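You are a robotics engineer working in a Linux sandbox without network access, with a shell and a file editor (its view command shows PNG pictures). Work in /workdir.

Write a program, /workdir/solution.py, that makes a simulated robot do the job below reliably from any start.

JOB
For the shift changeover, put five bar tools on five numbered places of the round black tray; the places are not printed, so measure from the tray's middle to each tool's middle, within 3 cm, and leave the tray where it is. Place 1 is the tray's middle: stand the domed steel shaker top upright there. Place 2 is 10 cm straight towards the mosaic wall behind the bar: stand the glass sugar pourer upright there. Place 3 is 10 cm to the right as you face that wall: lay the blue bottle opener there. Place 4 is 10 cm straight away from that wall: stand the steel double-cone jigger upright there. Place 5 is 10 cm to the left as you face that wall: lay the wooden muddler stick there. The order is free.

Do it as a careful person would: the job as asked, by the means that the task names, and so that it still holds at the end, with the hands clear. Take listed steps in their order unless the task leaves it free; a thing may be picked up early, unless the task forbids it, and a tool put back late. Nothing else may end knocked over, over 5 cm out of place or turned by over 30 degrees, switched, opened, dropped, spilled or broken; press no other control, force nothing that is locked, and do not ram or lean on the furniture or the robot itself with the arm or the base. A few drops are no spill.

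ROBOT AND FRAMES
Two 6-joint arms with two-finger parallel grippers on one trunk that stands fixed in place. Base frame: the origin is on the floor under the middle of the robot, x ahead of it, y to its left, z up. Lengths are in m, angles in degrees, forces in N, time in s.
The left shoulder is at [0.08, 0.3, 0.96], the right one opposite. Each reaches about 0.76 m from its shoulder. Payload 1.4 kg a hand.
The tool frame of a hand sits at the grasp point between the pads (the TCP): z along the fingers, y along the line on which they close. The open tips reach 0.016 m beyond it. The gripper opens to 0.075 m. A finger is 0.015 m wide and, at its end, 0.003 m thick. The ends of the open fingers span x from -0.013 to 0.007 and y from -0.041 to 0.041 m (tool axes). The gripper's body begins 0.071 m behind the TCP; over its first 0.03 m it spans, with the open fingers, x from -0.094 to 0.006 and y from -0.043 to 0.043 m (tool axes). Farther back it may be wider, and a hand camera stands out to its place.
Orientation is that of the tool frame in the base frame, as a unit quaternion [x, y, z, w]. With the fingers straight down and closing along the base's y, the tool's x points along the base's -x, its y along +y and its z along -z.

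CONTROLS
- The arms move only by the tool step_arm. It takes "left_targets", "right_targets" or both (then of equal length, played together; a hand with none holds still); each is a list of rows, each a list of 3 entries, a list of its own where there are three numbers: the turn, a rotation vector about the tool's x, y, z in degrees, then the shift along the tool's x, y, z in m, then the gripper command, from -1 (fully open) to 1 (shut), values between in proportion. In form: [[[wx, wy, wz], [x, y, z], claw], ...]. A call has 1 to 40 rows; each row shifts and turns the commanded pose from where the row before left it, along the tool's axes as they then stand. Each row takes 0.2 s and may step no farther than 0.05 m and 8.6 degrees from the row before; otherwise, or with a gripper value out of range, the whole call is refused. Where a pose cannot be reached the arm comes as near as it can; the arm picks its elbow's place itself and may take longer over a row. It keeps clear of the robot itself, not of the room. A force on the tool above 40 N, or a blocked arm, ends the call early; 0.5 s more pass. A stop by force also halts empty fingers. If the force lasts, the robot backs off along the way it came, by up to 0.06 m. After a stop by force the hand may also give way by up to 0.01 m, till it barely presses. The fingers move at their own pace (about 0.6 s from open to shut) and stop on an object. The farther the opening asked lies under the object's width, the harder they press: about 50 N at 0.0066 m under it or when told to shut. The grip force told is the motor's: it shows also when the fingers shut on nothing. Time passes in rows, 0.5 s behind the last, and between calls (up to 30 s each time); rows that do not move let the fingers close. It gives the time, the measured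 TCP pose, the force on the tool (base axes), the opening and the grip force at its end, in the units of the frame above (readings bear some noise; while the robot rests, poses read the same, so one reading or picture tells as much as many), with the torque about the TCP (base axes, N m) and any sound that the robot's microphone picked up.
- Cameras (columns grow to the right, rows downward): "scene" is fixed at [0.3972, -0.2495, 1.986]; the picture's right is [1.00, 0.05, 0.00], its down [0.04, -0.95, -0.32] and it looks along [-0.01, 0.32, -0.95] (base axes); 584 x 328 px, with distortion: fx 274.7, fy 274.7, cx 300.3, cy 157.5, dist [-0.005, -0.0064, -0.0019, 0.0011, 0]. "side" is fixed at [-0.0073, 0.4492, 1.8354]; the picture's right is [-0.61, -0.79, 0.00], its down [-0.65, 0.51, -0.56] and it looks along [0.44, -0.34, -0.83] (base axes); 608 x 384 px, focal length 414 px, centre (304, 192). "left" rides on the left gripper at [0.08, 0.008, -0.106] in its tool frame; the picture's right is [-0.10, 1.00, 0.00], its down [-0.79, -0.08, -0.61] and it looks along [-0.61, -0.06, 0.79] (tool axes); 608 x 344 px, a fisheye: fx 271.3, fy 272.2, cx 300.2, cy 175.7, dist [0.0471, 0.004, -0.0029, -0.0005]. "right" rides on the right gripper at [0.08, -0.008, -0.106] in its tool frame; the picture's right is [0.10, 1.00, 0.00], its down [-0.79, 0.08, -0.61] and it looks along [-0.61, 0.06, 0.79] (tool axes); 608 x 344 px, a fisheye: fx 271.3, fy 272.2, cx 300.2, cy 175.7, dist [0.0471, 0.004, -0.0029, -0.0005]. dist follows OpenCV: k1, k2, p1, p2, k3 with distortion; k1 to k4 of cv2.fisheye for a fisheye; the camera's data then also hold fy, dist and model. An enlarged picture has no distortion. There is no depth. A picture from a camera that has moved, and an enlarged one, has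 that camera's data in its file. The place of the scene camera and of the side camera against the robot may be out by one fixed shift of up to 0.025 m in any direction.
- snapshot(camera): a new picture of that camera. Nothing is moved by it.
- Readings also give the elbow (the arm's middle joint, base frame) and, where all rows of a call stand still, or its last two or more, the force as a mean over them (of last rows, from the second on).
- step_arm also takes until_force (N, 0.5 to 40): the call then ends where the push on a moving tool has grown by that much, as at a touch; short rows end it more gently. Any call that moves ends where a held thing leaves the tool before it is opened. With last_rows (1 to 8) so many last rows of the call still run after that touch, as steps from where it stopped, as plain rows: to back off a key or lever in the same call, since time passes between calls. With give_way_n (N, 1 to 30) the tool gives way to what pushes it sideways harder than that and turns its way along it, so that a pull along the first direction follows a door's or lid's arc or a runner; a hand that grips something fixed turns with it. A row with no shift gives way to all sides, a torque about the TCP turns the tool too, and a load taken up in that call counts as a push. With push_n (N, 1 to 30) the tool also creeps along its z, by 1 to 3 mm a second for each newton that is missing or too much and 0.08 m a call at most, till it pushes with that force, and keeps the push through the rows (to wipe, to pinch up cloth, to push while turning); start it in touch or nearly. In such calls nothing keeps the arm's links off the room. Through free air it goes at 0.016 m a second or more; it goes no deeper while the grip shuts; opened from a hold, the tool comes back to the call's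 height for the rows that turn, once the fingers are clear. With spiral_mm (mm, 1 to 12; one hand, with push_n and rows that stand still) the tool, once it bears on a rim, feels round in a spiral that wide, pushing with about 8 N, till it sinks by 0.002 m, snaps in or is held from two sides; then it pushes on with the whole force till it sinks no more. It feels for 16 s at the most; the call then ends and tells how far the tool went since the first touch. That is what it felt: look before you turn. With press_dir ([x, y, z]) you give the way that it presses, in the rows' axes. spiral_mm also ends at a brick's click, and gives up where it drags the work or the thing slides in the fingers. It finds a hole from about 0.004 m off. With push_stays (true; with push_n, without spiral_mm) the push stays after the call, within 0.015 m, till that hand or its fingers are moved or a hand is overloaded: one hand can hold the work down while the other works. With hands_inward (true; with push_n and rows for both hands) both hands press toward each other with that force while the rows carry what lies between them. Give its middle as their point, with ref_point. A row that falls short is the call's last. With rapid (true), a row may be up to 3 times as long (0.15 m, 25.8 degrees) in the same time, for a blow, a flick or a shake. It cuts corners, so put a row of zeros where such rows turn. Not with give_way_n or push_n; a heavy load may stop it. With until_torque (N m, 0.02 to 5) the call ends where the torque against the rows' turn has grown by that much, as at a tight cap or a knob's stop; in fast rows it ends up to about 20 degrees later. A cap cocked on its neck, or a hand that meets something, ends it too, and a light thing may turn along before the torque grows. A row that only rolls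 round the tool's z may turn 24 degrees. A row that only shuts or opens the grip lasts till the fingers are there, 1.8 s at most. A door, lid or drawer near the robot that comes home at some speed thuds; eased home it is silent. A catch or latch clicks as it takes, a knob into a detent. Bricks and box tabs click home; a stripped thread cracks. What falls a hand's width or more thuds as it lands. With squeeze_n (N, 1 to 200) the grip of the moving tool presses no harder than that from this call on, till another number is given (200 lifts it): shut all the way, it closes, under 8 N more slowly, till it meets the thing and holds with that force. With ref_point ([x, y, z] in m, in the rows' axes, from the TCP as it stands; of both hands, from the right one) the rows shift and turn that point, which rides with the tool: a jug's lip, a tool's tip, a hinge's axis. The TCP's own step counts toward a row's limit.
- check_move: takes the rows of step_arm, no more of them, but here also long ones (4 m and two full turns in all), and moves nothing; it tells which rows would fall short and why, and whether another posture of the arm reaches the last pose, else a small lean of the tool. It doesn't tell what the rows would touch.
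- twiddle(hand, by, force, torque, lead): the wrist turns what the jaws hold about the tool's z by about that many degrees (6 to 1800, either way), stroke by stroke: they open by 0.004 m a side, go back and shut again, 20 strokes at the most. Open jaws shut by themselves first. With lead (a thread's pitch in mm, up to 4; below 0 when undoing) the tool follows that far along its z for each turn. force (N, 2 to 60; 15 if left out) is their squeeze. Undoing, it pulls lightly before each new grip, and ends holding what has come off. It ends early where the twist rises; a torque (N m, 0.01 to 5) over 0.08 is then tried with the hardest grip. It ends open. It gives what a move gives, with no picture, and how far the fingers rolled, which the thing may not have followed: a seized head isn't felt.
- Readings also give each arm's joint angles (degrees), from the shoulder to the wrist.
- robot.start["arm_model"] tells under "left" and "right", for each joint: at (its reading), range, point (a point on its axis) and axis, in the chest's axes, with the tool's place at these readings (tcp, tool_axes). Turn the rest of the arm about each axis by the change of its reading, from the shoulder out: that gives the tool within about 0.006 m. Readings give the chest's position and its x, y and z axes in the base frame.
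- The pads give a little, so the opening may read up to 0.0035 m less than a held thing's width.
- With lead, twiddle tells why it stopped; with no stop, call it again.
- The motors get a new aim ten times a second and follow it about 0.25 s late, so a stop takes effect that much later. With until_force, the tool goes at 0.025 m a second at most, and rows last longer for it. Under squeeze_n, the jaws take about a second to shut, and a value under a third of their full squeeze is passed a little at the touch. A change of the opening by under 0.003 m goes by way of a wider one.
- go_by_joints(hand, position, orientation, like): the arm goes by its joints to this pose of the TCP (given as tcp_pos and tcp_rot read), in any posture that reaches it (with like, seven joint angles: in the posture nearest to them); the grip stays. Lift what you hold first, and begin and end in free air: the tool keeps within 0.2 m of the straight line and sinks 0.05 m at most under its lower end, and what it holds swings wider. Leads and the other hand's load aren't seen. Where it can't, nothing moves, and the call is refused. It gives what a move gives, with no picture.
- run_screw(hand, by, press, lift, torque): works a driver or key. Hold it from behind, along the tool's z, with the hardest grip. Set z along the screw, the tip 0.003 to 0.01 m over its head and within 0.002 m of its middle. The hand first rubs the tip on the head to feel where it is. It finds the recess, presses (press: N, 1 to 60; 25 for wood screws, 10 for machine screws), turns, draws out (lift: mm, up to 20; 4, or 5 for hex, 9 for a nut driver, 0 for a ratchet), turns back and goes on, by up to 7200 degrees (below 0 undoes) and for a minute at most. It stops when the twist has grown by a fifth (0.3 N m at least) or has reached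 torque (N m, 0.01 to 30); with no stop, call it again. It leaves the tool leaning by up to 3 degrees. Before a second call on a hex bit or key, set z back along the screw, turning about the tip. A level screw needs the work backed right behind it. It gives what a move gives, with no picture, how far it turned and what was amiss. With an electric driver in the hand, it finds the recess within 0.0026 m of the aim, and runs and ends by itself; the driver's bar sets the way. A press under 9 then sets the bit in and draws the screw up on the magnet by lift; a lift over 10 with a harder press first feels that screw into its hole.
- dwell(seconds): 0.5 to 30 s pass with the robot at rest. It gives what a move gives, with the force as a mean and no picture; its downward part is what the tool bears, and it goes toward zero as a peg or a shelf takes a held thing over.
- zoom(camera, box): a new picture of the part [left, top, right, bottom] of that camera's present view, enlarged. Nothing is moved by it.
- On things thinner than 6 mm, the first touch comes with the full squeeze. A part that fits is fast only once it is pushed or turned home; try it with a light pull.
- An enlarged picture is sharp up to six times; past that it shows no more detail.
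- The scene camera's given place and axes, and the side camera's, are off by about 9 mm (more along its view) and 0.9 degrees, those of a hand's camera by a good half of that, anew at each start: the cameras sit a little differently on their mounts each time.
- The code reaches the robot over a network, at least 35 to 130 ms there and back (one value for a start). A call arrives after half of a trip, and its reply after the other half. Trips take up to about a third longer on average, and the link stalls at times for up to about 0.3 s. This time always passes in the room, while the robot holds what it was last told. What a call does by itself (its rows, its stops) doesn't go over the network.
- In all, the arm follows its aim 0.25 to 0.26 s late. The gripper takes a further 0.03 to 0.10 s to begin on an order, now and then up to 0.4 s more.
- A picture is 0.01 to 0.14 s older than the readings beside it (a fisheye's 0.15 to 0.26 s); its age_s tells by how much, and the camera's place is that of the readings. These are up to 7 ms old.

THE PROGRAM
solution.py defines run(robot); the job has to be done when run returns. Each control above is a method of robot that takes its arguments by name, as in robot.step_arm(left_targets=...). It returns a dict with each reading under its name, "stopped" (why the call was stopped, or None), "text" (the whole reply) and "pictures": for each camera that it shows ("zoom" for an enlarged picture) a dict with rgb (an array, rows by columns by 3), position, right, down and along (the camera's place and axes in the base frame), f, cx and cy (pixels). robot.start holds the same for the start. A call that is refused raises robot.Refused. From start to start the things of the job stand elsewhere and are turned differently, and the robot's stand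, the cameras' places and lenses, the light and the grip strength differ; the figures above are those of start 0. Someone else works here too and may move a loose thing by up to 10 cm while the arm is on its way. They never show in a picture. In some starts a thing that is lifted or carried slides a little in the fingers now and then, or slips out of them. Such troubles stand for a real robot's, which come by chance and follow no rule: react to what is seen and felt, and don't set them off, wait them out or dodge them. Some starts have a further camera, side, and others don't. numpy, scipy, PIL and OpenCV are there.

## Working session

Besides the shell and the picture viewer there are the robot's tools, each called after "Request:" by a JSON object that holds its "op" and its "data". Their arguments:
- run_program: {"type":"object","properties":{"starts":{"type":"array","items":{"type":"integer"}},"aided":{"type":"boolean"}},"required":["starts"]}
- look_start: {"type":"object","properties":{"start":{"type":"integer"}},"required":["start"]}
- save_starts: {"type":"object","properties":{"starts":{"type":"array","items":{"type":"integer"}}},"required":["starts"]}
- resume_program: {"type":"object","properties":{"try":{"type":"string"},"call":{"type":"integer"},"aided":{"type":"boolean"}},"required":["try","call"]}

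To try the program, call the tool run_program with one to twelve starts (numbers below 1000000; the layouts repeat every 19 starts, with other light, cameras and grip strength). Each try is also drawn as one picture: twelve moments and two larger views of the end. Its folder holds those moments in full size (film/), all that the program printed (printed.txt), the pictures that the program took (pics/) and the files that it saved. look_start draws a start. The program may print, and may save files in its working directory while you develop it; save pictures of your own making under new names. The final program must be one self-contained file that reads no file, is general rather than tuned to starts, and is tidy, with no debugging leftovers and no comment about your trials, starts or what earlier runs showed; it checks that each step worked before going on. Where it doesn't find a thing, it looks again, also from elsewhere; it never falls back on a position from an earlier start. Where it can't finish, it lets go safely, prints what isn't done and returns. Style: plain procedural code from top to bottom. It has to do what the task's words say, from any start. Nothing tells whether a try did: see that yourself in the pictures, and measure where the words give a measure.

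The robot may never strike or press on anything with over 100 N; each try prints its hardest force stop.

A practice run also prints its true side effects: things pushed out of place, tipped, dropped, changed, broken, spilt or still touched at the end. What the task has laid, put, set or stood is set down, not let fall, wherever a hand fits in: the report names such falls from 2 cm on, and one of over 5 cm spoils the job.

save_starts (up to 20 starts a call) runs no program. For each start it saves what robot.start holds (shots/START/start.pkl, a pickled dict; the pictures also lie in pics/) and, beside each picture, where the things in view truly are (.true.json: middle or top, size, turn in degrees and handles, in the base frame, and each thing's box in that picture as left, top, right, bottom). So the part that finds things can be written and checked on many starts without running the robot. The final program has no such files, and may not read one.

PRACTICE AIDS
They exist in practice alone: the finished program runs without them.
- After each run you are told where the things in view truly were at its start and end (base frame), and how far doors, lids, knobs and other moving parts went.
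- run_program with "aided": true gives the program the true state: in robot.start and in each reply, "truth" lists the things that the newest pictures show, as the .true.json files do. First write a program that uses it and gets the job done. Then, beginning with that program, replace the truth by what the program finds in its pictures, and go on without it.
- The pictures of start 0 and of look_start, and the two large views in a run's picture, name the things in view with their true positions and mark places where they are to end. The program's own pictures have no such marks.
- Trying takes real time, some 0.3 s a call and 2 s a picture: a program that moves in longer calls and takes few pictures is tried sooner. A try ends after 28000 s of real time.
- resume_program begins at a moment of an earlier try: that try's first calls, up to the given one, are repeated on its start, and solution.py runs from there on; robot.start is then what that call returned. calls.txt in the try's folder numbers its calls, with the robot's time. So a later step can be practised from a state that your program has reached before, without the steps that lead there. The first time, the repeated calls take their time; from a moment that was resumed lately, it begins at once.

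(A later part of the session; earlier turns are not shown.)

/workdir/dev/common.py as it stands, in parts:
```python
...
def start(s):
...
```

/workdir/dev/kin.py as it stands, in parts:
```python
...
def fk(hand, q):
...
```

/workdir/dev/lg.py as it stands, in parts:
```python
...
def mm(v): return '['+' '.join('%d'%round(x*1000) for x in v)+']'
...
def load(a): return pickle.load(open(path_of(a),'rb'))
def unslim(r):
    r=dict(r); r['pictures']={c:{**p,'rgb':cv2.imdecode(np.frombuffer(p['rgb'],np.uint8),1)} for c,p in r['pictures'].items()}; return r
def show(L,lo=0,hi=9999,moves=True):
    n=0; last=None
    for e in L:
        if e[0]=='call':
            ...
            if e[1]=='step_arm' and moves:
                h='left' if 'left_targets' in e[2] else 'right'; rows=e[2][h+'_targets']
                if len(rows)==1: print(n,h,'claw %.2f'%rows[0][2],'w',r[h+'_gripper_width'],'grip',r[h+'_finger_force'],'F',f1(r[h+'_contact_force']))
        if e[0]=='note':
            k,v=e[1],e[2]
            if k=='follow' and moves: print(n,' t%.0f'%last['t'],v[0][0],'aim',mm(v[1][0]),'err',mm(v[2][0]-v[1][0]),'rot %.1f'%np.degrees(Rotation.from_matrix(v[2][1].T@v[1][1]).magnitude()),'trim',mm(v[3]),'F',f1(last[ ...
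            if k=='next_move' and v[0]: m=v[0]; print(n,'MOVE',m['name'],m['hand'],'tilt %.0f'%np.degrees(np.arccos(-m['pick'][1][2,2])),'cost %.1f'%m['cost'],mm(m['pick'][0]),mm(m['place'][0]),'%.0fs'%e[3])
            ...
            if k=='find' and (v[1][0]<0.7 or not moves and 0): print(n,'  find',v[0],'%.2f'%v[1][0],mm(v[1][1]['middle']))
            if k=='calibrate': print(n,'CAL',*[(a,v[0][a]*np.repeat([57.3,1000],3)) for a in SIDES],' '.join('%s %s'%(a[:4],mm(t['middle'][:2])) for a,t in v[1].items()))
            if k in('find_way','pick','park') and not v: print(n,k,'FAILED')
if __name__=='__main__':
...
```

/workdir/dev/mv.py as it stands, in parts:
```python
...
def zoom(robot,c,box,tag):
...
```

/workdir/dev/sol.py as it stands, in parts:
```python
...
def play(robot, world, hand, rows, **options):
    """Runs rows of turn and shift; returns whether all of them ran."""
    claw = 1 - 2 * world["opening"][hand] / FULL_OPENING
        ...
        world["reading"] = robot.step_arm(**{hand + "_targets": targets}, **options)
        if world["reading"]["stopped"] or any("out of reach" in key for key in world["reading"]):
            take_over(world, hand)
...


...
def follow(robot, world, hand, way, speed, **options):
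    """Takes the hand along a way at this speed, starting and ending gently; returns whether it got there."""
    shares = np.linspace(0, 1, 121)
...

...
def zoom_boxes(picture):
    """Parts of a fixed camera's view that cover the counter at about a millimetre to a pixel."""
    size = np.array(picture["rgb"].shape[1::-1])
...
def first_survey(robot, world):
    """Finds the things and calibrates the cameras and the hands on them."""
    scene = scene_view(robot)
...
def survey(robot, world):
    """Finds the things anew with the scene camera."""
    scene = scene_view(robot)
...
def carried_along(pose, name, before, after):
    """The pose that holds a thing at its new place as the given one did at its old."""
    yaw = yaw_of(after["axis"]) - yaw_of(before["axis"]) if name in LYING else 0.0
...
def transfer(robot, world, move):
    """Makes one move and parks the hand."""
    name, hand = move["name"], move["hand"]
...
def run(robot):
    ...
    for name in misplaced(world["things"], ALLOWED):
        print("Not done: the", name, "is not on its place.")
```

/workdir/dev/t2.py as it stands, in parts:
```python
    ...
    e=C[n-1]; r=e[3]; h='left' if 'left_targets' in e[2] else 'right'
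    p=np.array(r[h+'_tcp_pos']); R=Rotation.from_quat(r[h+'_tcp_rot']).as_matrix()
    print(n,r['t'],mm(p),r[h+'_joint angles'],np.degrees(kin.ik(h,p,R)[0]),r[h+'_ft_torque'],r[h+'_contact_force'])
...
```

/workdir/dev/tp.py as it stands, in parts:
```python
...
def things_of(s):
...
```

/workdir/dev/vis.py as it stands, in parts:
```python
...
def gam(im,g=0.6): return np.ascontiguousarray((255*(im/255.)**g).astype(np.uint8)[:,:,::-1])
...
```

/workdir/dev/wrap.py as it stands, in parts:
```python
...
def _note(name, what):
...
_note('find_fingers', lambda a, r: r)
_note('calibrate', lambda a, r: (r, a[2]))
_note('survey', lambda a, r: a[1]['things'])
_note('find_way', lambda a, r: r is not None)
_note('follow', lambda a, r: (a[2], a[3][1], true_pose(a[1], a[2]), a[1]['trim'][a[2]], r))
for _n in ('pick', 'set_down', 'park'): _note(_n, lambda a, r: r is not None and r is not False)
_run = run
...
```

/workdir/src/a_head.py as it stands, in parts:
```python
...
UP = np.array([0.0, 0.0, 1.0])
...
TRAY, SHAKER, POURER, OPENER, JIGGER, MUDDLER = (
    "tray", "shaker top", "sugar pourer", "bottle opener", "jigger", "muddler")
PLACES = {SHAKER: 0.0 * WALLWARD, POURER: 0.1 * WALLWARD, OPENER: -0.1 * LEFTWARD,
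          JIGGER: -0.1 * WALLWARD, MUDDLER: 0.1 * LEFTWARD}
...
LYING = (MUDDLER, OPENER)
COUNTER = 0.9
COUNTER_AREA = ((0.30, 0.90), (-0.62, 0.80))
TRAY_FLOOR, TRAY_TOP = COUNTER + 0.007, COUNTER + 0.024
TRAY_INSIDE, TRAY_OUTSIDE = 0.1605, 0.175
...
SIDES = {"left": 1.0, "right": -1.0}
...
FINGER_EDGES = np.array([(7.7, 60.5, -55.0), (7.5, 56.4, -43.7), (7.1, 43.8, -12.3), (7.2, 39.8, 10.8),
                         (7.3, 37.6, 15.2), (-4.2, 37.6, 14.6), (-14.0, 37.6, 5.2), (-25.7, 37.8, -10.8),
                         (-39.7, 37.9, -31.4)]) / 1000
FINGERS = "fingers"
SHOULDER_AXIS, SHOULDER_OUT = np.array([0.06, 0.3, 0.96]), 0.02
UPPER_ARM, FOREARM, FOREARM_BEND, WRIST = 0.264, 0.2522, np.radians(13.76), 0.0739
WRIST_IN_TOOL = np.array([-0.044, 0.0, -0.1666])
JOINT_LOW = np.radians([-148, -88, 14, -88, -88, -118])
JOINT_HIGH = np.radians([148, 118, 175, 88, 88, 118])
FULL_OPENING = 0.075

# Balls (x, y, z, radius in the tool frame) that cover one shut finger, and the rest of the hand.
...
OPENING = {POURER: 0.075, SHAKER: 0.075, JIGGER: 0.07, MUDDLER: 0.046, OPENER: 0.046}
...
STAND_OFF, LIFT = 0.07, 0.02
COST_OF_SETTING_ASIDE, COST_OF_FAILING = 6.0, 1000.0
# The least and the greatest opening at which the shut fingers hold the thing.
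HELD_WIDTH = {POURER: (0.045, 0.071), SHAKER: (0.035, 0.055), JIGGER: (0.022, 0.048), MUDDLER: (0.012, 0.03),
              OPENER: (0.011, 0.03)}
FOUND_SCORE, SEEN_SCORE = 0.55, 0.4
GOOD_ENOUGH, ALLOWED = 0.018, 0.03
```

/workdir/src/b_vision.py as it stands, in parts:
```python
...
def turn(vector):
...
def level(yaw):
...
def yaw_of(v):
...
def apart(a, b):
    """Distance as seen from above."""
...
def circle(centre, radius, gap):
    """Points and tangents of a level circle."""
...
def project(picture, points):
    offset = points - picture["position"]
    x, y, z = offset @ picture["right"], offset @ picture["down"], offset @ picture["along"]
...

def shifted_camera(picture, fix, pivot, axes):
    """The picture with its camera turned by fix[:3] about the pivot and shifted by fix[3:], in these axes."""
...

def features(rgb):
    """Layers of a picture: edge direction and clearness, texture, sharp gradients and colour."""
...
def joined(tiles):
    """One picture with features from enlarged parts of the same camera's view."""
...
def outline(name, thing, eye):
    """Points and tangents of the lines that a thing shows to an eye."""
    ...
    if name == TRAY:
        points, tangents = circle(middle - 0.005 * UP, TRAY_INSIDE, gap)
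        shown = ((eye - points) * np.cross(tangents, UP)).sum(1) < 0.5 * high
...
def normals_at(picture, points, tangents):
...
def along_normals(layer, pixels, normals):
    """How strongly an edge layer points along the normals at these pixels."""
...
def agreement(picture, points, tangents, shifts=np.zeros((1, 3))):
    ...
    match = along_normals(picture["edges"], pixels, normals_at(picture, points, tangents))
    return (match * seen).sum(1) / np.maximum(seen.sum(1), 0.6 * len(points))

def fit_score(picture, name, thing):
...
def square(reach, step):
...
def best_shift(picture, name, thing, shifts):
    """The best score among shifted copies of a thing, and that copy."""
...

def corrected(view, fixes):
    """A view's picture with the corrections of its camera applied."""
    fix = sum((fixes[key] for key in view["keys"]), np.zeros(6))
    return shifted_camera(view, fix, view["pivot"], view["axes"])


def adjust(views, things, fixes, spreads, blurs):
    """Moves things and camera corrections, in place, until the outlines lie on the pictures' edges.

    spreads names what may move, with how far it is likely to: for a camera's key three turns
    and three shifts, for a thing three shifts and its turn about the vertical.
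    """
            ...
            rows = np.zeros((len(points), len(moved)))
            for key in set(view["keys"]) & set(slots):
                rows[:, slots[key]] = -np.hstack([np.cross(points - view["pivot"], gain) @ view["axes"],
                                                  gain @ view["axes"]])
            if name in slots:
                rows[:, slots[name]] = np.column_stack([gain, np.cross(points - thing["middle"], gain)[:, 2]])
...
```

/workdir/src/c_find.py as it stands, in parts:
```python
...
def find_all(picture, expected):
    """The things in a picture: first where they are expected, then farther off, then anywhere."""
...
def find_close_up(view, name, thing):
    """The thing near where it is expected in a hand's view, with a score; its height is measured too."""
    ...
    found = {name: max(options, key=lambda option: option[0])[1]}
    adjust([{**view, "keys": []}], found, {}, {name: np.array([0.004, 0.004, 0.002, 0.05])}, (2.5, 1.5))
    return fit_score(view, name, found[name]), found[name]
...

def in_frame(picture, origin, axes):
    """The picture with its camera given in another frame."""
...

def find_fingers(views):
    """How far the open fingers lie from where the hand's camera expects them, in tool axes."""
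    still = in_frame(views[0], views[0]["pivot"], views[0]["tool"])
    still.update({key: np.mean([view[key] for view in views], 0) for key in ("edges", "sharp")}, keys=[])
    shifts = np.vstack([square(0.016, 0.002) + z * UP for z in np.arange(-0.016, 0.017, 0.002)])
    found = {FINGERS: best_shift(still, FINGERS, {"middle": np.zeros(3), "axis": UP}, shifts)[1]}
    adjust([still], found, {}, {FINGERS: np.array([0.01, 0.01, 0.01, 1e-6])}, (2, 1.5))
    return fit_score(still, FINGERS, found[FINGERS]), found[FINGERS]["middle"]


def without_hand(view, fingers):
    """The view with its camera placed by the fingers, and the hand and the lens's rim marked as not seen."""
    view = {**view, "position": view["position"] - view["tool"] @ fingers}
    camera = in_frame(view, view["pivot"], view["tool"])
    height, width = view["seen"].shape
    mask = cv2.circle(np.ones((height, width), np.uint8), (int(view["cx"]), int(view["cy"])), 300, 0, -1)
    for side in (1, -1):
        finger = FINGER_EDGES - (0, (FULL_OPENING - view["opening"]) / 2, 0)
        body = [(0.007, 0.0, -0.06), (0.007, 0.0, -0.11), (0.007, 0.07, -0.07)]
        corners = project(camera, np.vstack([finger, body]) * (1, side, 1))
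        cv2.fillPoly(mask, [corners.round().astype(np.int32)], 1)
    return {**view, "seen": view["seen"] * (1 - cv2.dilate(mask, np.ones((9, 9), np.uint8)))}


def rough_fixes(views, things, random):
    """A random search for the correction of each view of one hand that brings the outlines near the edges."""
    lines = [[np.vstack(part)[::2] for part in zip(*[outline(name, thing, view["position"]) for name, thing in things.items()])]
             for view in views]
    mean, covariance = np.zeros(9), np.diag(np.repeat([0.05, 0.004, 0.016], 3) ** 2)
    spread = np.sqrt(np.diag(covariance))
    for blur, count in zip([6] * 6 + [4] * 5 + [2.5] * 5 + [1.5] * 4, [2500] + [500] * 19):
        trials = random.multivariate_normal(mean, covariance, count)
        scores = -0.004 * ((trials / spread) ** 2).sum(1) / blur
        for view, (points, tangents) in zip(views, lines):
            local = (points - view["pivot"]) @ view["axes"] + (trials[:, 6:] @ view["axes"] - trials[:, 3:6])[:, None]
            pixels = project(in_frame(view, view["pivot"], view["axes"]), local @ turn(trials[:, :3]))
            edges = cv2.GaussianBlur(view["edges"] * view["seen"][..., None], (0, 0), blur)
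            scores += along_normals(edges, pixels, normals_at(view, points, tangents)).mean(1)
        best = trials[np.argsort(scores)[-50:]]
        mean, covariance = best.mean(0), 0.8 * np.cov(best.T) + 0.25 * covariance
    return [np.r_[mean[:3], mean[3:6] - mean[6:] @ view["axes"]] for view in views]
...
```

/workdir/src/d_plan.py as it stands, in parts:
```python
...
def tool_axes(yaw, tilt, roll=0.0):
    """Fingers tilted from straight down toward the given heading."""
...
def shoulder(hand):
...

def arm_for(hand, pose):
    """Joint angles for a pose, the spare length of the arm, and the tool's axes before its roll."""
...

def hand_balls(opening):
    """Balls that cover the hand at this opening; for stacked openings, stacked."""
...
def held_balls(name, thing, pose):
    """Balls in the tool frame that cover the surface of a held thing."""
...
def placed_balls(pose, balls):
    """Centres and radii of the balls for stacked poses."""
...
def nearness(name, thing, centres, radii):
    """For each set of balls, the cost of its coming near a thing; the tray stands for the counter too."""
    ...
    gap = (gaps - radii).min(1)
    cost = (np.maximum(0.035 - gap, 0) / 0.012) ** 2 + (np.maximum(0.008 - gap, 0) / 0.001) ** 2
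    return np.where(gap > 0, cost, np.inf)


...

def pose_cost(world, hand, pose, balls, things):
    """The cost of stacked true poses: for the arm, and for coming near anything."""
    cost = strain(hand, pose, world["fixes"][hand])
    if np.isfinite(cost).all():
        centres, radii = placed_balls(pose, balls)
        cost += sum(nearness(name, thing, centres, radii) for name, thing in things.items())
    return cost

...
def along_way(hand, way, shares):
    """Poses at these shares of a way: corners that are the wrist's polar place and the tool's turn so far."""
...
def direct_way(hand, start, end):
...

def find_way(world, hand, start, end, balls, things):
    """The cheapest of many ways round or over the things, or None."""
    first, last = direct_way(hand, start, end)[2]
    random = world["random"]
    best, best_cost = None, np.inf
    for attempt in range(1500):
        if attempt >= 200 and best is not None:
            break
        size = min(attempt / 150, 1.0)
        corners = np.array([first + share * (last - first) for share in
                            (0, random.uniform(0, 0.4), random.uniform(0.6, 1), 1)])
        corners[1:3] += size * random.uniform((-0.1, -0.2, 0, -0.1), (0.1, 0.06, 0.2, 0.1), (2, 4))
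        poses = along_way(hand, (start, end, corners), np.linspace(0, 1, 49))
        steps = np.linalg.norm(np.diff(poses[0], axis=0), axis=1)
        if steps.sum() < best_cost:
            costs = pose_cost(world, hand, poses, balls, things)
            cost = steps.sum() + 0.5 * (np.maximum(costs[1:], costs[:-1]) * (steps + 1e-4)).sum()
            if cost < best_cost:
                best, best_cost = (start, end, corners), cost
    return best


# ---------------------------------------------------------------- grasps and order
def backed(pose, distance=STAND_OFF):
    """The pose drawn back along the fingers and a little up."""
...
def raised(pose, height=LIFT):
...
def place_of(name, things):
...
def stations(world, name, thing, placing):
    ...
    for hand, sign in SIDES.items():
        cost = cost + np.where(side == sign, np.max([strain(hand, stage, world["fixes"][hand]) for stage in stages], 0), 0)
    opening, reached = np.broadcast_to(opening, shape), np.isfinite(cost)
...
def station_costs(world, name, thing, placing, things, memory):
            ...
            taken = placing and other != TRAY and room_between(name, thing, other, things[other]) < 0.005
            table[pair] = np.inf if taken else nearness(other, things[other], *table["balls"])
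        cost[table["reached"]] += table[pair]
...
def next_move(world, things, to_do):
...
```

```bash
cd /workdir; cp -r src src_v1; cd src; python - <<'E'
import re
def sub(f,a,b,n=1):
    s=open(f).read(); assert s.count(a)>=1,(f,a); open(f,'w').write(s.replace(a,b))
def between(f,a,b,new):
    s=open(f).read(); i=s.index(a); j=s.index(b,i) if b else len(s); open(f,'w').write(s[:i]+new+s[j:])

# head
sub('a_head.py','COUNTER + 0.007, COUNTER + 0.024','COUNTER + 0.004, COUNTER + 0.024')
sub('a_head.py','''JOINT_LOW = np.radians([-148, -88, 14, -88, -88, -118])''','''JOINT_LOW = np.radians([-148, -88, 24, -88, -88, -118])''')
sub('a_head.py','''FULL_OPENING = 0.075
''','''JOINT_STIFFNESS = np.array([80, 80, 80, 10, 10, 10])
LIKELY_JOINT_OFFSETS = np.radians([1.2, 1.5, 1.5, 2.2, 1.8, 2.2])
FULL_OPENING = 0.075
''')
sub('a_head.py','''COST_OF_SETTING_ASIDE, COST_OF_FAILING = 6.0, 1000.0
''','''COST_OF_SETTING_ASIDE, COST_OF_TOUCHING, COST_OF_FAILING = 6.0, 70.0, 1000.0
WEIGHT = {POURER: 3.3, SHAKER: 0.7, JIGGER: 0.5, MUDDLER: 0.5, OPENER: 0.5}
''')

# vision
between('b_vision.py','def shifted_camera','def features','''def moved_camera(picture, pivot, rotation, shift):
    turned = {key: rotation @ picture[key] for key in ("right", "down", "along")}
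    return {**picture, **turned, "position": pivot + rotation @ (picture["position"] - pivot) + shift}


def in_frame(picture, origin, axes):
    """The picture with its camera given in another frame."""
    return moved_camera(picture, origin, axes.T, -origin)


''')
between('b_vision.py','def corrected','def adjust','''def corrected(view, fixes):
    """A view with the corrections of its camera applied; its levers turn each into a turn and a shift."""
    twist = sum((levers @ fixes[key] for key, levers in view["levers"].items()), np.zeros(6))
    return moved_camera(view, view["pivot"], turn(twist[:3]), twist[3:])


''')
sub('b_vision.py','''    spreads names what may move, with how far it is likely to: for a camera's key three turns
    and three shifts, for a thing three shifts and its turn about the vertical.''','''    spreads names what may move, with how far it is likely to: the six numbers of a camera
    correction, or a thing's three shifts and its turn about the vertical.''')
sub('b_vision.py','''            for key in set(view["keys"]) & set(slots):
                rows[:, slots[key]] = -np.hstack([np.cross(points - view["pivot"], gain) @ view["axes"],
                                                  gain @ view["axes"]])
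''','''            for key in view["levers"].keys() & slots:
                rows[:, slots[key]] = -np.hstack([np.cross(points - view["pivot"], gain), gain]) @ view["levers"][key]
''')
sub('b_vision.py','0.6 * len(points))','0.45 * len(points))')
sub('b_vision.py','circle(middle - 0.005 * UP, TRAY_INSIDE, gap)','circle(middle - 0.007 * UP, TRAY_INSIDE, gap)')

# find
sub('c_find.py','adjust([{**view, "keys": []}], found,','adjust([view], found,')
between('c_find.py','def in_frame',None,'''def find_fingers(views):
    """How far the open fingers lie from where the hand's camera expects them, from views in the tool frame."""
    still = {**views[0], **{key: np.mean([view[key] for view in views], 0) for key in ("edges", "sharp")}}
    shifts = np.vstack([square(0.016, 0.002) + z * UP for z in np.arange(-0.016, 0.017, 0.002)])
    found = {FINGERS: best_shift(still, FINGERS, {"middle": np.zeros(3), "axis": UP}, shifts)[1]}
    adjust([still], found, {}, {FINGERS: np.array([0.01, 0.01, 0.01, 1e-6])}, (2, 1.5))
    return found[FINGERS]["middle"]


def in_the_room(view, fingers, pose):
    """A view from the tool frame, placed by the fingers and the hand's pose; hand and lens rim count as not seen."""
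    view = {**view, "position": view["position"] - fingers}
    mask = cv2.circle(np.ones(view["seen"].shape, np.uint8), (int(view["cx"]), int(view["cy"])), 300, 0, -1)
    for side in (1, -1):
        finger = FINGER_EDGES - (0, (FULL_OPENING - view["opening"]) / 2, 0)
        body = [(0.007, 0.0, -0.06), (0.007, 0.0, -0.11), (0.007, 0.07, -0.07)]
        corners = project(view, np.vstack([finger, body]) * (1, side, 1))
        cv2.fillPoly(mask, [corners.round().astype(np.int32)], 1)
    seen = view["seen"] * (1 - cv2.dilate(mask, np.ones((9, 9), np.uint8)))
    return {**moved_camera(view, np.zeros(3), pose[1], pose[0]), "seen": seen, "pivot": pose[0]}


def likely_offsets(levers):
    """Columns that span the likely offsets of an arm's joints: they turn the hand, but hardly shift its tip."""
    shifting = np.mean([lever[3:].T @ lever[3:] for lever in levers], 0)
    return np.linalg.cholesky(np.linalg.inv(np.diag(LIKELY_JOINT_OFFSETS ** -2) + shifting / 0.005 ** 2))


def rough_fix(hand, views, things, random):
    """A random search for one arm's correction, and a shift of all things, that bring the outlines near the edges."""
    lines = [[np.vstack(part)[::2] for part in zip(*[outline(name, thing, view["position"]) for name, thing in things.items()])]
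             for view in views]
    spread = np.repeat([1.3, 0.016], [6, 3])
    mean, covariance = np.zeros(9), np.diag(spread ** 2)
    for blur, count in zip([6] * 6 + [4] * 5 + [2.5] * 5 + [1.5] * 4, [2500] + [500] * 19):
        trials = random.multivariate_normal(mean, covariance, count)
        scores = -0.004 * ((trials / spread) ** 2).sum(1) / blur
        for view, (points, tangents) in zip(views, lines):
            twists = trials[:, :6] @ view["levers"][hand].T
            offsets = points - view["pivot"] + (trials[:, 6:] - twists[:, 3:])[:, None]
            pixels = project(view, view["pivot"] + offsets @ turn(twists[:, :3]))
            edges = cv2.GaussianBlur(view["edges"] * view["seen"][..., None], (0, 0), blur)
            scores += along_normals(edges, pixels, normals_at(view, points, tangents)).mean(1)
        best = trials[np.argsort(scores)[-50:]]
        mean, covariance = best.mean(0), 0.8 * np.cov(best.T) + 0.25 * covariance
    return mean[:6], mean[6:]


def calibrate(world, scene, hand_views):
    """Sets the scene camera's correction, the joints' offsets and the things so that all pictures agree.

    Returns how well the tray then fits the views of the hand where it fits worse.
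    """
    things, fixes, spreads = world["things"], {"scene": np.zeros(6)}, {"scene": np.repeat([0.015, 0.017], 3)}
    views, likely = {}, {}
    for hand, taken in hand_views.items():
        world["fingers"][hand] = find_fingers(taken)
        levers = [joint_levers(hand, view["joints"]) for view in taken]
        likely[hand] = likely_offsets(levers)
        views[hand] = [{**in_the_room(view, world["fingers"][hand], pose_for(hand, view["joints"])),
                        "levers": {hand: lever @ likely[hand], (hand, index): np.eye(6)}}
                       for index, (view, lever) in enumerate(zip(taken, levers))]
        spreads[hand] = np.ones(6)
        fixes[hand], shift = rough_fix(hand, views[hand], things, world["random"])
        for index in range(len(taken)):
            spreads[hand, index], fixes[hand, index] = np.repeat([0.006, 0.002], 3), np.r_[0, 0, 0, -shift]
    for name in things:
        spreads[name] = np.array([0.1, 0.1, 1e-4, 0.2 if name in LYING else 1e-6])
    adjust([scene, *itertools.chain(*views.values())], things, fixes, spreads, (4, 3, 2, 1.5))
    world["fixes"], world["offsets"] = fixes, {hand: likely[hand] @ fixes[hand] for hand in views}
    return min(np.mean([fit_score(corrected(view, fixes), TRAY, things[TRAY]) for view in views[hand]]) for hand in views)
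''')

# plan
between('d_plan.py','def arm_for','def hand_balls','''def pose_for(hand, joints):
    """The tool's pose at these joint angles: base, shoulder, elbow, wrist pitch, wrist swing and roll."""
    base, upper, elbow, wrist, swing, roll = np.moveaxis(joints, -1, 0)
    pitch = upper + elbow + wrist
    links = ((SHOULDER_OUT, np.pi / 2), (UPPER_ARM, upper), (FOREARM, upper + elbow - FOREARM_BEND), (WRIST, pitch))
    ahead, high = [sum(length * part(angle) for length, angle in links)[..., None] for part in (np.sin, np.cos)]
    axes = turn(base[..., None] * UP) @ turn(pitch[..., None] * (0, 1, 0)) @ turn(swing[..., None] * (-1, 0, 0))
    axes = axes @ turn(roll[..., None] * UP)
    return shoulder(hand) + ahead * level(base) + high * UP - axes @ WRIST_IN_TOOL, axes


def joints_for(hand, pose):
    """Joint angles for a pose; where it lies too far off, the elbow is straight."""
    position, axes = pose
    wrist = position + axes @ WRIST_IN_TOOL - shoulder(hand)
    base = yaw_of(wrist)
    out, fingers = level(base), axes[..., 2]
    swing = np.arcsin(np.clip((fingers * level(base + np.pi / 2)).sum(-1), -1, 1))
    pitch = np.arctan2((fingers * out).sum(-1), fingers[..., 2]) % (2 * np.pi)
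    ahead = (wrist * out).sum(-1) - SHOULDER_OUT - WRIST * np.sin(pitch)
    high = wrist[..., 2] - WRIST * np.cos(pitch)
    bend = np.arccos(np.clip((ahead ** 2 + high ** 2 - UPPER_ARM ** 2 - FOREARM ** 2) / (2 * UPPER_ARM * FOREARM), -1, 1))
    upper = np.arctan2(ahead, high) - np.arctan2(FOREARM * np.sin(bend), UPPER_ARM + FOREARM * np.cos(bend))
    x = np.cos(pitch)[..., None] * out - np.sin(pitch)[..., None] * UP
    roll = np.arctan2((axes[..., 0] * np.cross(fingers, x)).sum(-1), (axes[..., 0] * x).sum(-1))
    elbow = bend + FOREARM_BEND
    return np.stack([base, upper, elbow, pitch - upper - elbow, swing, roll], -1)


def joint_levers(hand, joints):
    """How the tool turns and shifts (six rows, base axes) for a small turn of each joint (six columns)."""
    positions, axes = pose_for(hand, joints + 1e-5 * np.eye(7, 6, -1))
    return np.hstack([Rotation.from_matrix(axes[1:] @ axes[0].T).as_rotvec(), positions[1:] - positions[0]]).T / 1e-5


def strain(world, hand, pose):
    """The cost of true poses for the arm: it grows steeply near the limits of the joints."""
    joints = joints_for(hand, pose) - world["offsets"][hand]
    room = np.minimum(joints - JOINT_LOW, JOINT_HIGH - joints) / np.radians([3, 3, 9, 3, 3, 3])
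    return 2 / np.maximum(room.min(-1), 0.1) ** 2 + 0.5 * joints[..., 4] ** 2


''')
sub('d_plan.py','''    cost = (np.maximum(0.035 - gap, 0) / 0.012) ** 2 + (np.maximum(0.008 - gap, 0) / 0.001) ** 2
    return np.where(gap > 0, cost, np.inf)
''','''    return (np.maximum(0.035 - gap, 0) / 0.012) ** 2 + (np.maximum(0.008 - gap, 0) / 0.001) ** 2


def up_to(limit, cost):
    return np.where(cost < limit, cost, np.inf)
''')
between('d_plan.py','def pose_cost','# ----','''def pose_cost(world, hand, pose, balls, things):
    """The cost of stacked true poses: for the arm, and for coming near anything."""
    centres, radii = placed_balls(pose, balls)
    return strain(world, hand, pose) + sum(nearness(name, thing, centres, radii) for name, thing in things.items())


''')
between('d_plan.py','def find_way','# ----','''def find_way(world, hand, start, end, balls, things):
    """The cheapest of many ways round or over the things, and whether it keeps clear of them."""
    first, last = direct_way(hand, start, end)[2]
    random = world["random"]
    best, best_cost, clear = None, np.inf, False
    for attempt in range(1500):
        if attempt >= 200 and clear:
            break
        corners = np.array([first + share * (last - first) for share in
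                            (0, random.uniform(0, 0.4), random.uniform(0.6, 1), 1)])
        corners[1:3] += min(attempt / 150, 1.0) * random.uniform((-0.1, -0.2, 0, -0.1), (0.1, 0.06, 0.2, 0.1), (2, 4))
        poses = along_way(hand, (start, end, corners), np.linspace(0, 1, 49))
        steps = np.linalg.norm(np.diff(poses[0], axis=0), axis=1)
        if steps.sum() < best_cost:
            costs = pose_cost(world, hand, poses, balls, things)
            cost = steps.sum() + 0.5 * (np.maximum(costs[1:], costs[:-1]) * (steps + 1e-4)).sum()
            if cost < best_cost:
                best, best_cost, clear = (start, end, corners), cost, costs[3:].max() < COST_OF_TOUCHING
    return best, clear


''')
sub('d_plan.py','''        cost = cost + np.where(side == sign, np.max([strain(hand, stage, world["fixes"][hand]) for stage in stages], 0), 0)''',
'''        cost = cost + np.where(side == sign, up_to(3.5, np.max([strain(world, hand, stage) for stage in stages], 0)), 0)''')
sub('d_plan.py','''np.inf if taken else nearness(other, things[other], *table["balls"])''','''np.inf if taken else up_to(COST_OF_TOUCHING, nearness(other, things[other], *table["balls"]))''')
E
cat > e_move.py <<'E'


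# ---------------------------------------------------------------- moving the arms
# For each hand, world keeps the true pose it is meant to have ("aim"), the joint angles added to that against
# friction ("trim"), the weight it bears ("load"), and the joint angles and opening last asked ("command", "opening").

def read_pose(world, hand):
    reading = world["reading"]
    return np.array(reading[hand + "_tcp_pos"]), Rotation.from_quat(reading[hand + "_tcp_rot"]).as_matrix()


def true_joints(world, hand):
    return joints_for(hand, read_pose(world, hand)) + world["offsets"][hand]


def true_pose(world, hand):
    return pose_for(hand, true_joints(world, hand))


def stay(world, hand):
    """Makes the pose that the hand has its aim."""
    world["aim"][hand], world["trim"][hand] = true_pose(world, hand), np.zeros(6)


def take_over(world, hand):
    """Goes on from where the hand is, as the robot does after a stop."""
    world["command"][hand] = joints_for(hand, read_pose(world, hand))
    stay(world, hand)


def play(robot, world, hand, rows):
    """Runs rows of turn and shift; returns whether all of them ran."""
    claw = 1 - 2 * world["opening"][hand] / FULL_OPENING
    for first in range(0, len(rows), 40):
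        targets = [[row[:3], row[3:], claw] for row in rows[first:first + 40].tolist()]
        world["reading"] = robot.step_arm(**{hand + "_targets": targets})
        if world["reading"]["stopped"] or any("out of reach" in key for key in world["reading"]):
            take_over(world, hand)
            return False
    return True


def rows_between(hand, joints):
    """The rows of step_arm that lead through these joint angles."""
    positions, axes = pose_for(hand, joints)
    turns = Rotation.from_matrix(axes[:-1].swapaxes(1, 2) @ axes[1:]).as_rotvec(degrees=True)
    return np.hstack([turns, np.einsum("ni,nij->nj", np.diff(positions, axis=0), axes[:-1])])


def command_for(world, hand, poses):
    """The joint angles to ask for, so that the soft arm takes these true poses."""
    joints = joints_for(hand, poses)
    rise = (pose_for(hand, joints[:, None] + 1e-5 * np.eye(6))[0] - pose_for(hand, joints)[0][:, None])[..., 2] / 1e-5
    sag = world["load"][hand] * rise / JOINT_STIFFNESS
    return np.clip(joints - world["offsets"][hand] + world["trim"][hand] + sag, JOINT_LOW, JOINT_HIGH)


def follow(robot, world, hand, way, speed):
    """Takes the hand along a way at this speed, starting and ending gently; returns whether it got there."""
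    path = np.vstack([world["command"][hand], command_for(world, hand, along_way(hand, way, np.linspace(0, 1, 121)))])
    seconds = np.r_[0, np.cumsum(np.linalg.norm(rows_between(hand, path) * np.repeat([0.0055, 1], 3), axis=1))] / speed
    count = int(seconds[-1] / 0.2) + 3
    pace = np.r_[0, np.minimum(np.minimum(np.arange(count) + 1, np.arange(count, 0, -1)), 3), 0]
    times = np.cumsum(pace) / pace.sum() * seconds[-1]
    world["aim"][hand], world["command"][hand] = way[1], path[-1]
    return play(robot, world, hand, rows_between(hand, np.column_stack([np.interp(times, seconds, q) for q in path.T])))


def go_straight(robot, world, hand, pose, speed=0.06):
    return follow(robot, world, hand, direct_way(hand, world["aim"][hand], pose), speed)


def go_round(robot, world, hand, pose):
    """Takes the empty hand to a pose on a way that keeps clear of the things; returns whether it got there."""
    way, clear = find_way(world, hand, world["aim"][hand], pose, hand_balls(world["opening"][hand]), world["things"])
    return clear and follow(robot, world, hand, way, 0.17)


def add_trim(world, hand):
    missing = joints_for(hand, world["aim"][hand]) - true_joints(world, hand)
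    world["trim"][hand] = np.clip(world["trim"][hand] + missing, -MOST_TRIM, MOST_TRIM)


def settle(robot, world, hand, tolerance, tries):
    """Trims the command until the hand rests at its aim; returns False if the arm was stopped."""
    for _ in range(tries):
        if np.linalg.norm(world["aim"][hand][0] - true_pose(world, hand)[0]) < tolerance:
            break
        add_trim(world, hand)
        if not go_straight(robot, world, hand, world["aim"][hand]):
            return False
    return True


def set_opening(robot, world, hand, opening):
    world["opening"][hand] = opening
    play(robot, world, hand, np.zeros((1, 6)))


def park(robot, world, hand):
    """Takes the empty hand beside the robot, out of the scene camera's view of the counter."""
    joints = PARKED * (SIDES[hand], 1, 1, 1, 1, 1)
    world["trim"][hand] = np.zeros(6)
    pose = pose_for(hand, joints + world["offsets"][hand])
    for _ in range(3):
        way, _ = find_way(world, hand, world["aim"][hand], pose, hand_balls(world["opening"][hand]), world["things"])
        if follow(robot, world, hand, way, 0.17):
            position, axes = pose_for(hand, joints)
            world["reading"] = robot.go_by_joints(hand=hand, position=position.tolist(),
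                                                  orientation=Rotation.from_matrix(axes).as_quat().tolist())
            return


# ---------------------------------------------------------------- looking

def zoom_boxes(picture):
    """Parts of a fixed camera's view that cover the counter at about a millimetre to a pixel."""
    size = np.array(picture["rgb"].shape[1::-1])
    width, height = (size * picture["f"] / 1000).astype(int)
    spots = np.stack(np.meshgrid(*[np.arange(*ends, 0.02) for ends in COUNTER_AREA], [COUNTER + 0.05]), -1)
    pixels = project(picture, spots.reshape(-1, 3))
    pixels = pixels[((pixels > 0) & (pixels < size - 4)).all(1)]
    boxes = []
    while len(pixels):
        top = min(int(pixels[:, 1].min()), size[1] - height)
        in_row = pixels[:, 1] < top + height - 3
        for left in range(int(pixels[in_row, 0].min()), int(pixels[in_row, 0].max()) + 1, width - 4):
            left = min(left, size[0] - width)
            boxes.append([int(left), int(top), int(left + width), int(top + height)])
        pixels = pixels[~in_row]
    return boxes


def scene_view(robot):
    boxes = zoom_boxes(robot.start["pictures"]["scene"])
    view = joined([robot.zoom(camera="scene", box=box)["pictures"]["zoom"] for box in boxes])
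    return {**view, "pivot": view["position"], "levers": {"scene": np.eye(6)}}


def hand_view(robot, world, hand):
    """What the hand's camera sees, with the camera given in the tool frame."""
    picture, pose = robot.snapshot(camera=hand)["pictures"][hand], read_pose(world, hand)
    return {**in_frame(picture, *pose), **features(picture["rgb"]), "pivot": np.zeros(3), "levers": {},
            "joints": joints_for(hand, pose), "opening": world["reading"][hand + "_gripper_width"]}


def true_view(world, hand, view):
    return in_the_room(view, world["fingers"][hand], pose_for(hand, view["joints"] + world["offsets"][hand]))


def overview_poses(hand, spot):
    """Poses high over the counter from which the hand's camera sees a spot and the things on its side."""
    side = SIDES[hand]
    bearing, far = yaw_of(spot - shoulder(hand)), apart(spot, shoulder(hand))
    for aside, out, height, tilt, roll in ((30, 0.33, 1.11, 25, 20), (0, far - 0.19, 1.11, 27, 0),
                                           (0, far - 0.22, 1.13, 33, -25)):
        yaw = bearing + side * np.radians(aside)
        position = shoulder(hand) * (1, 1, 0) + np.clip(out, 0.31, 0.40) * level(yaw) + height * UP
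        yield position, tool_axes(yaw, np.radians(tilt), side * np.radians(roll))


def overviews(robot, world, hand, spot):
    world["opening"][hand] = FULL_OPENING
    views = [hand_view(robot, world, hand) for pose in overview_poses(hand, spot) if go_round(robot, world, hand, pose)]
    park(robot, world, hand)
    return views


def first_survey(robot, world):
    """Finds the things and calibrates the cameras and the hands on them."""
    scene = scene_view(robot)
    world["things"] = find_all(scene, {})
    hand_views = {hand: overviews(robot, world, hand, world["things"][TRAY]["middle"]) for hand in SIDES}
    calibrate(world, scene, hand_views)
    for hand in SIDES:
        stay(world, hand)


def survey(robot, world):
    """Finds the things anew with the scene camera."""
    scene = scene_view(robot)
    things = find_all(corrected(scene, world["fixes"]), world["things"])
    spreads = {name: np.array([0.004, 0.004, 1e-5, 0.05]) for name in things}
    adjust([scene], things, world["fixes"], spreads, (2, 1.5))
    world["things"] = things


# ---------------------------------------------------------------- handling a tool

def carried_along(pose, name, before, after):
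    """The pose that holds a thing at its new place as the given one did at its old."""
    yaw = yaw_of(after["axis"]) - yaw_of(before["axis"]) if name in LYING else 0.0
    rotation = turn(yaw * UP)
    return after["middle"] + rotation @ (pose[0] - before["middle"]), rotation @ pose[1]


def holds(world, hand, name):
    least, greatest = HELD_WIDTH[name]
    return least < world["reading"][hand + "_gripper_width"] < greatest


def look_closely(robot, world, move):
    """Brings the hand before the tool; returns the grasp on it as it is seen from there, or None."""
    name, hand, thing = move["name"], move["hand"], world["things"][move["name"]]
    world["opening"][hand] = move["opening"]
    if not go_round(robot, world, hand, backed(move["pick"])):
        return None
    score, seen = find_close_up(true_view(world, hand, hand_view(robot, world, hand)), name, thing)
    return carried_along(move["pick"], name, thing, seen) if score > SEEN_SCORE else None


def grip(robot, world, hand, name, pose):
    """Goes in to the grasp and shuts the fingers; returns whether they hold the tool."""
    for distance in (0.055, 0.025, 0.0):
        add_trim(world, hand)
        if not go_straight(robot, world, hand, backed(pose, distance)):
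            return False
    if not settle(robot, world, hand, 0.0025, 2):
        return False
    set_opening(robot, world, hand, 0.0)
    return holds(world, hand, name)


def carry(robot, world, hand, name, way):
    """Lifts the tool and takes it along the way; returns whether it got there in the hand."""
    world["trim"][hand], world["load"][hand] = np.zeros(6), WEIGHT[name]
    return (go_straight(robot, world, hand, way[0], 0.04) and settle(robot, world, hand, 0.006, 3)
            and holds(world, hand, name) and follow(robot, world, hand, way, 0.11)
            and settle(robot, world, hand, 0.005, 2) and holds(world, hand, name))


def set_down(robot, world, hand, pose):
    """Lowers the tool until what lies under it holds the soft arm back."""
    world["load"][hand] = 0.0
    world["trim"][hand] = np.zeros(6)
    for depth in (0.012, 0.024, 0.036):
        if not go_straight(robot, world, hand, raised(pose, -depth), 0.03):
            break
        if true_pose(world, hand)[0][2] - (pose[0][2] - depth) > 0.009:
            break


def let_go(robot, world, hand, opening):
    """Takes the strain off the arm, opens the fingers and draws them back."""
    stay(world, hand)
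    world["load"][hand] = 0.0
    go_straight(robot, world, hand, world["aim"][hand])
    set_opening(robot, world, hand, opening)
    go_straight(robot, world, hand, backed(world["aim"][hand]))


def transfer(robot, world, move):
    """Makes one move and parks the hand."""
    name, hand = move["name"], move["hand"]
    pick = look_closely(robot, world, move)
    if pick is not None:
        others = {other: thing for other, thing in world["things"].items() if other != name}
        balls = np.vstack([hand_balls(HELD_WIDTH[name][1]), held_balls(name, move["goal"], move["place"])])
        way, clear = find_way(world, hand, raised(pick), raised(move["place"]), balls, others)
        if clear:
            if grip(robot, world, hand, name, pick):
                if carry(robot, world, hand, name, way):
                    set_down(robot, world, hand, move["place"])
                    world["things"][name] = move["goal"]
                elif holds(world, hand, name):
                    back, _ = find_way(world, hand, world["aim"][hand], raised(pick), balls, others)
                    follow(robot, world, hand, back, 0.08)
                    set_down(robot, world, hand, pick)
            let_go(robot, world, hand, OPENING[name])
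    park(robot, world, hand)


def misplaced(things, tolerance):
    return frozenset(name for name in PLACES if name not in things
                     or apart(things[name]["middle"], place_of(name, things)) > tolerance)


def run(robot):
    world = {"reading": robot.start, "things": {}, "offsets": dict.fromkeys(SIDES, np.zeros(6)), "fingers": {},
             "command": {}, "aim": {}, "trim": {}, "load": dict.fromkeys(SIDES, 0.0),
             "opening": dict.fromkeys(SIDES, FULL_OPENING), "random": np.random.default_rng(0)}
    for hand in SIDES:
        take_over(world, hand)
        pose = world["aim"][hand]
        go_straight(robot, world, hand, raised(pose, max(0.0, COUNTER + 0.095 - pose[0][2])), 0.12)
        park(robot, world, hand)
    first_survey(robot, world)
    for _ in range(9):
        to_do = misplaced(world["things"], GOOD_ENOUGH) & set(world["things"])
        move = next_move(world, world["things"], to_do)
        if move is None:
            break
        transfer(robot, world, move)
        survey(robot, world)
    for name in misplaced(world["things"], ALLOWED):
        print("Not done: the", name, "is not on its place.")
E
python - <<'E'
s=open('a_head.py').read()
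s=s.replace("FULL_OPENING = 0.075\n","MOST_TRIM = np.radians([1.5, 2, 2.5, 5, 3, 3])\nPARKED = np.radians([85, -10, 85, 68, 0, 0])\nFULL_OPENING = 0.075\n")
open('a_head.py','w').write(s)
s=open('../dev/wrap.py').read()
s=s.replace("_note('calibrate', lambda a, r: (r, a[2]))","_note('calibrate', lambda a, r: (r, a[0]['things'], a[0]['offsets'], a[0]['fixes'], a[0]['fingers']))")
s=s.replace("_note('find_way', lambda a, r: r is not None)","_note('find_way', lambda a, r: r[1])")
s=s.replace("a[1]['trim'][a[2]], r))","a[1]['trim'][a[2]], r, a[1]['command'][a[2]], true_joints(a[1], a[2]) - a[1]['offsets'][a[2]], a[1]['load'][a[2]]))")
s=s.replace("('pick', 'set_down', 'park')","('look_closely', 'grip', 'carry')").replace("r is not None and r is not False","r is not None and (isinstance(r, tuple) or bool(r))")
open('../dev/wrap.py','w').write(s)
s=open('../dev/lg.py').read()
s=s.replace("'trim',mm(v[3])","'trim',np.degrees(v[3]),'dq',np.degrees(v[6]-v[5])")
s=s.replace("print(n,'CAL',*[(a,v[0][a]*np.repeat([57.3,1000],3)) for a in SIDES],","print(n,'CAL %.2f'%v[0],*[np.degrees(v[2][a]) for a in SIDES],")
s=s.replace("('find_way','pick','park')","('find_way','look_closely','grip','carry')")
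open('../dev/lg.py','w').write(s)
E
python build.py ../dev/wrap.py; cd ../dev; cat > t3.py <<'E'
from lg import *
import kin
from tp import things_of
q=np.radians([20,30,60,10,15,-30.])
for h in SIDES:
    a=pose_for(h,q); b=kin.fk(h,q); print(abs(a[0]-b[0]).max(),abs(a[1]-b[1]).max(),np.degrees(joints_for(h,a)), mm(pose_for(h,PARKED*(SIDES[h],1,1,1,1,1))[0]))
# replay calibration of run 009
L=load('009_start2'); C=[e for e in L if e[0]=='call']
class R:
    def __init__(s,r): s.r=r
    def snapshot(s,camera): return unslim(s.r)
def hv(n,h):
    return hand_view(R(C[n-1][3]),{'reading':C[n-2][3]},h)
scene=joined([unslim(C[n-1][3])['pictures']['zoom'] for n in range(7,14)]); scene.update(pivot=scene['position'],levers={'scene':np.eye(6)})
W=dict(things=find_all(scene,{}),fingers={},random=np.random.default_rng(0))
print(calibrate(W,scene,{'left':[hv(n,'left') for n in (15,17,19)],'right':[hv(n,'right') for n in (23,25)]}))
T=things_of(2)
print({h:np.degrees(W['offsets'][h]) for h in SIDES},[(n[:4],mm(W['things'][n]['middle']-T[n]['middle'])) for n in T])
for n,h,name in ((29,'left',MUDDLER),(59,'right',POURER)):
    v=true_view(W,h,hv(n,h)); sc,t=find_close_up(v,name,W['things'][name]); print(name,sc,mm(t['middle']-W['things'][name]['middle']),mm(t['middle']-T[name]['middle']))
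E
python t3.py
```

```text
1.1102230246251565e-16 3.3306690738754696e-16 [ 20.  30.  60.  10.  15. -30.] [87 604 1123]
1.1102230246251565e-16 3.3306690738754696e-16 [ 20.  30.  60.  10.  15. -30.] [87 -604 1123]
0.8029401180147512
{'left': array([-0.2,  2. , -1.9,  3.5,  0.8, -1.4]), 'right': array([ 1.1, -1.6, -0.6, -1.7, -0.4, -1.4])} [('tray', '[0 0 0]'), ('jigg', '[-8 4 0]'), ('shak', '[6 -1 0]'), ('suga', '[9 0 0]'), ('mudd', '[-6 2 0]'), ('bott', '[10 -2 0]')]
muddler 0.891641744383664 [3 0 -5] [-3 2 -5]
sugar pourer 0.36362084523585564 [6 7 9] [16 7 9]
```

```bash
cd /workdir/dev; cat vis.py; cat >> t3.py <<'E'
from vis import gam,dots,grid
def overlay(v,things,k=2):
    im=cv2.resize(gam(v['rgb']),None,fx=k,fy=k,interpolation=cv2.INTER_CUBIC)
    for n,t,c in things: 
        for p in project(v,outline(n,t,v['position'])[0]): cv2.circle(im,(int(k*p[0]+.5),int(k*p[1]+.5)),1,c,-1)
    return im
im=overlay(v,[(POURER,t,(0,255,0)),(POURER,W['things'][POURER],(255,0,0))],3)[:600,500:1300]
im0=overlay(v,[],3)[:600,500:1300]
cv2.imwrite('../v/a.png',np.hstack([im0,im])[...,::-1])
pickle.dump((W,v),open('t3.pkl','wb'))
E
python t3.py
```

```text
import cv2, numpy as np
def project(pic, pts):
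    d = np.asarray(pts, float) - pic["position"]
    x, y, z = d @ pic["right"], d @ pic["down"], d @ pic["along"]
    if pic.get("model") == "fisheye":
        r = np.maximum(np.hypot(x, y), 1e-9); t = np.arctan2(r, z); k = pic["dist"]
        s = t * (1 + k[0] * t**2 + k[1] * t**4 + k[2] * t**6 + k[3] * t**8) / r
        x, y = x * s, y * s
    else:
        z = np.maximum(z, 1e-3); x, y = x / z, y / z
        if "dist" in pic:
            k1, k2, p1, p2, k3 = pic["dist"]; r2 = x * x + y * y
            s = 1 + k1 * r2 + k2 * r2**2 + k3 * r2**3
            x, y = x * s + 2 * p1 * x * y + p2 * (r2 + 2 * x * x), y * s + p1 * (r2 + 2 * y * y) + 2 * p2 * x * y
    return np.stack([pic["cx"] + pic["f"] * x, pic["cy"] + pic.get("fy", pic["f"]) * y], -1)
def gam(im,g=0.6): return np.ascontiguousarray((255*(im/255.)**g).astype(np.uint8)[:,:,::-1])
def circle(c,r,z,n=90):
    a=np.linspace(0,2*np.pi,n,endpoint=False); return np.stack([c[0]+r*np.cos(a),c[1]+r*np.sin(a),0*a+z],-1)
def dots(im,uv,col,s=1):
    for u,v in uv.reshape(-1,2):
        if np.isfinite(u) and abs(u)<5000 and abs(v)<5000: cv2.circle(im,(int(round(((u+.5)*s-.5)*16)),int(round(((v+.5)*s-.5)*16))),8,col,-1,cv2.LINE_AA,4)
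def grid(ims,n,path,size=None):
    size=size or ims[0].shape[1::-1]
    ims=[cv2.resize(i,size,interpolation=cv2.INTER_AREA) if i.shape[1::-1]!=size else i for i in ims]
    ims+=[ims[0]*0]*(-len(ims)%n)
    cv2.imwrite(path,np.vstack([np.hstack(ims[i:i+n]) for i in range(0,len(ims),n)]))
def P(r): return list(r['pictures'].values())[0]
def ortho(pic,c,z,w,h,res):
    xs=c[0]+(h/2-np.arange(int(h/res)))[:,None]*0; 
    X,Y=np.meshgrid(c[0]+h/2-np.arange(int(h/res))*res,c[1]+w/2-np.arange(int(w/res))*res,indexing='ij')
    uv=project(pic,np.stack([X,Y,0*X+z],-1)).astype(np.float32)
    return cv2.remap(pic['rgb'],uv[...,0],uv[...,1],cv2.INTER_CUBIC)
1.1102230246251565e-16 3.3306690738754696e-16 [ 20.  30.  60.  10.  15. -30.] [87 604 1123]
1.1102230246251565e-16 3.3306690738754696e-16 [ 20.  30.  60.  10.  15. -30.] [87 -604 1123]
0.8029401180147512
{'left': array([-0.2,  2. , -1.9,  3.5,  0.8, -1.4]), 'right': array([ 1.1, -1.6, -0.6, -1.7, -0.4, -1.4])} [('tray', '[0 0 0]'), ('jigg', '[-8 4 0]'), ('shak', '[6 -1 0]'), ('suga', '[9 0 0]'), ('mudd', '[-6 2 0]'), ('bott', '[10 -2 0]')]
muddler 0.891641744383664 [3 0 -5] [-3 2 -5]
sugar pourer 0.36362084523585564 [6 7 9] [16 7 9]
```

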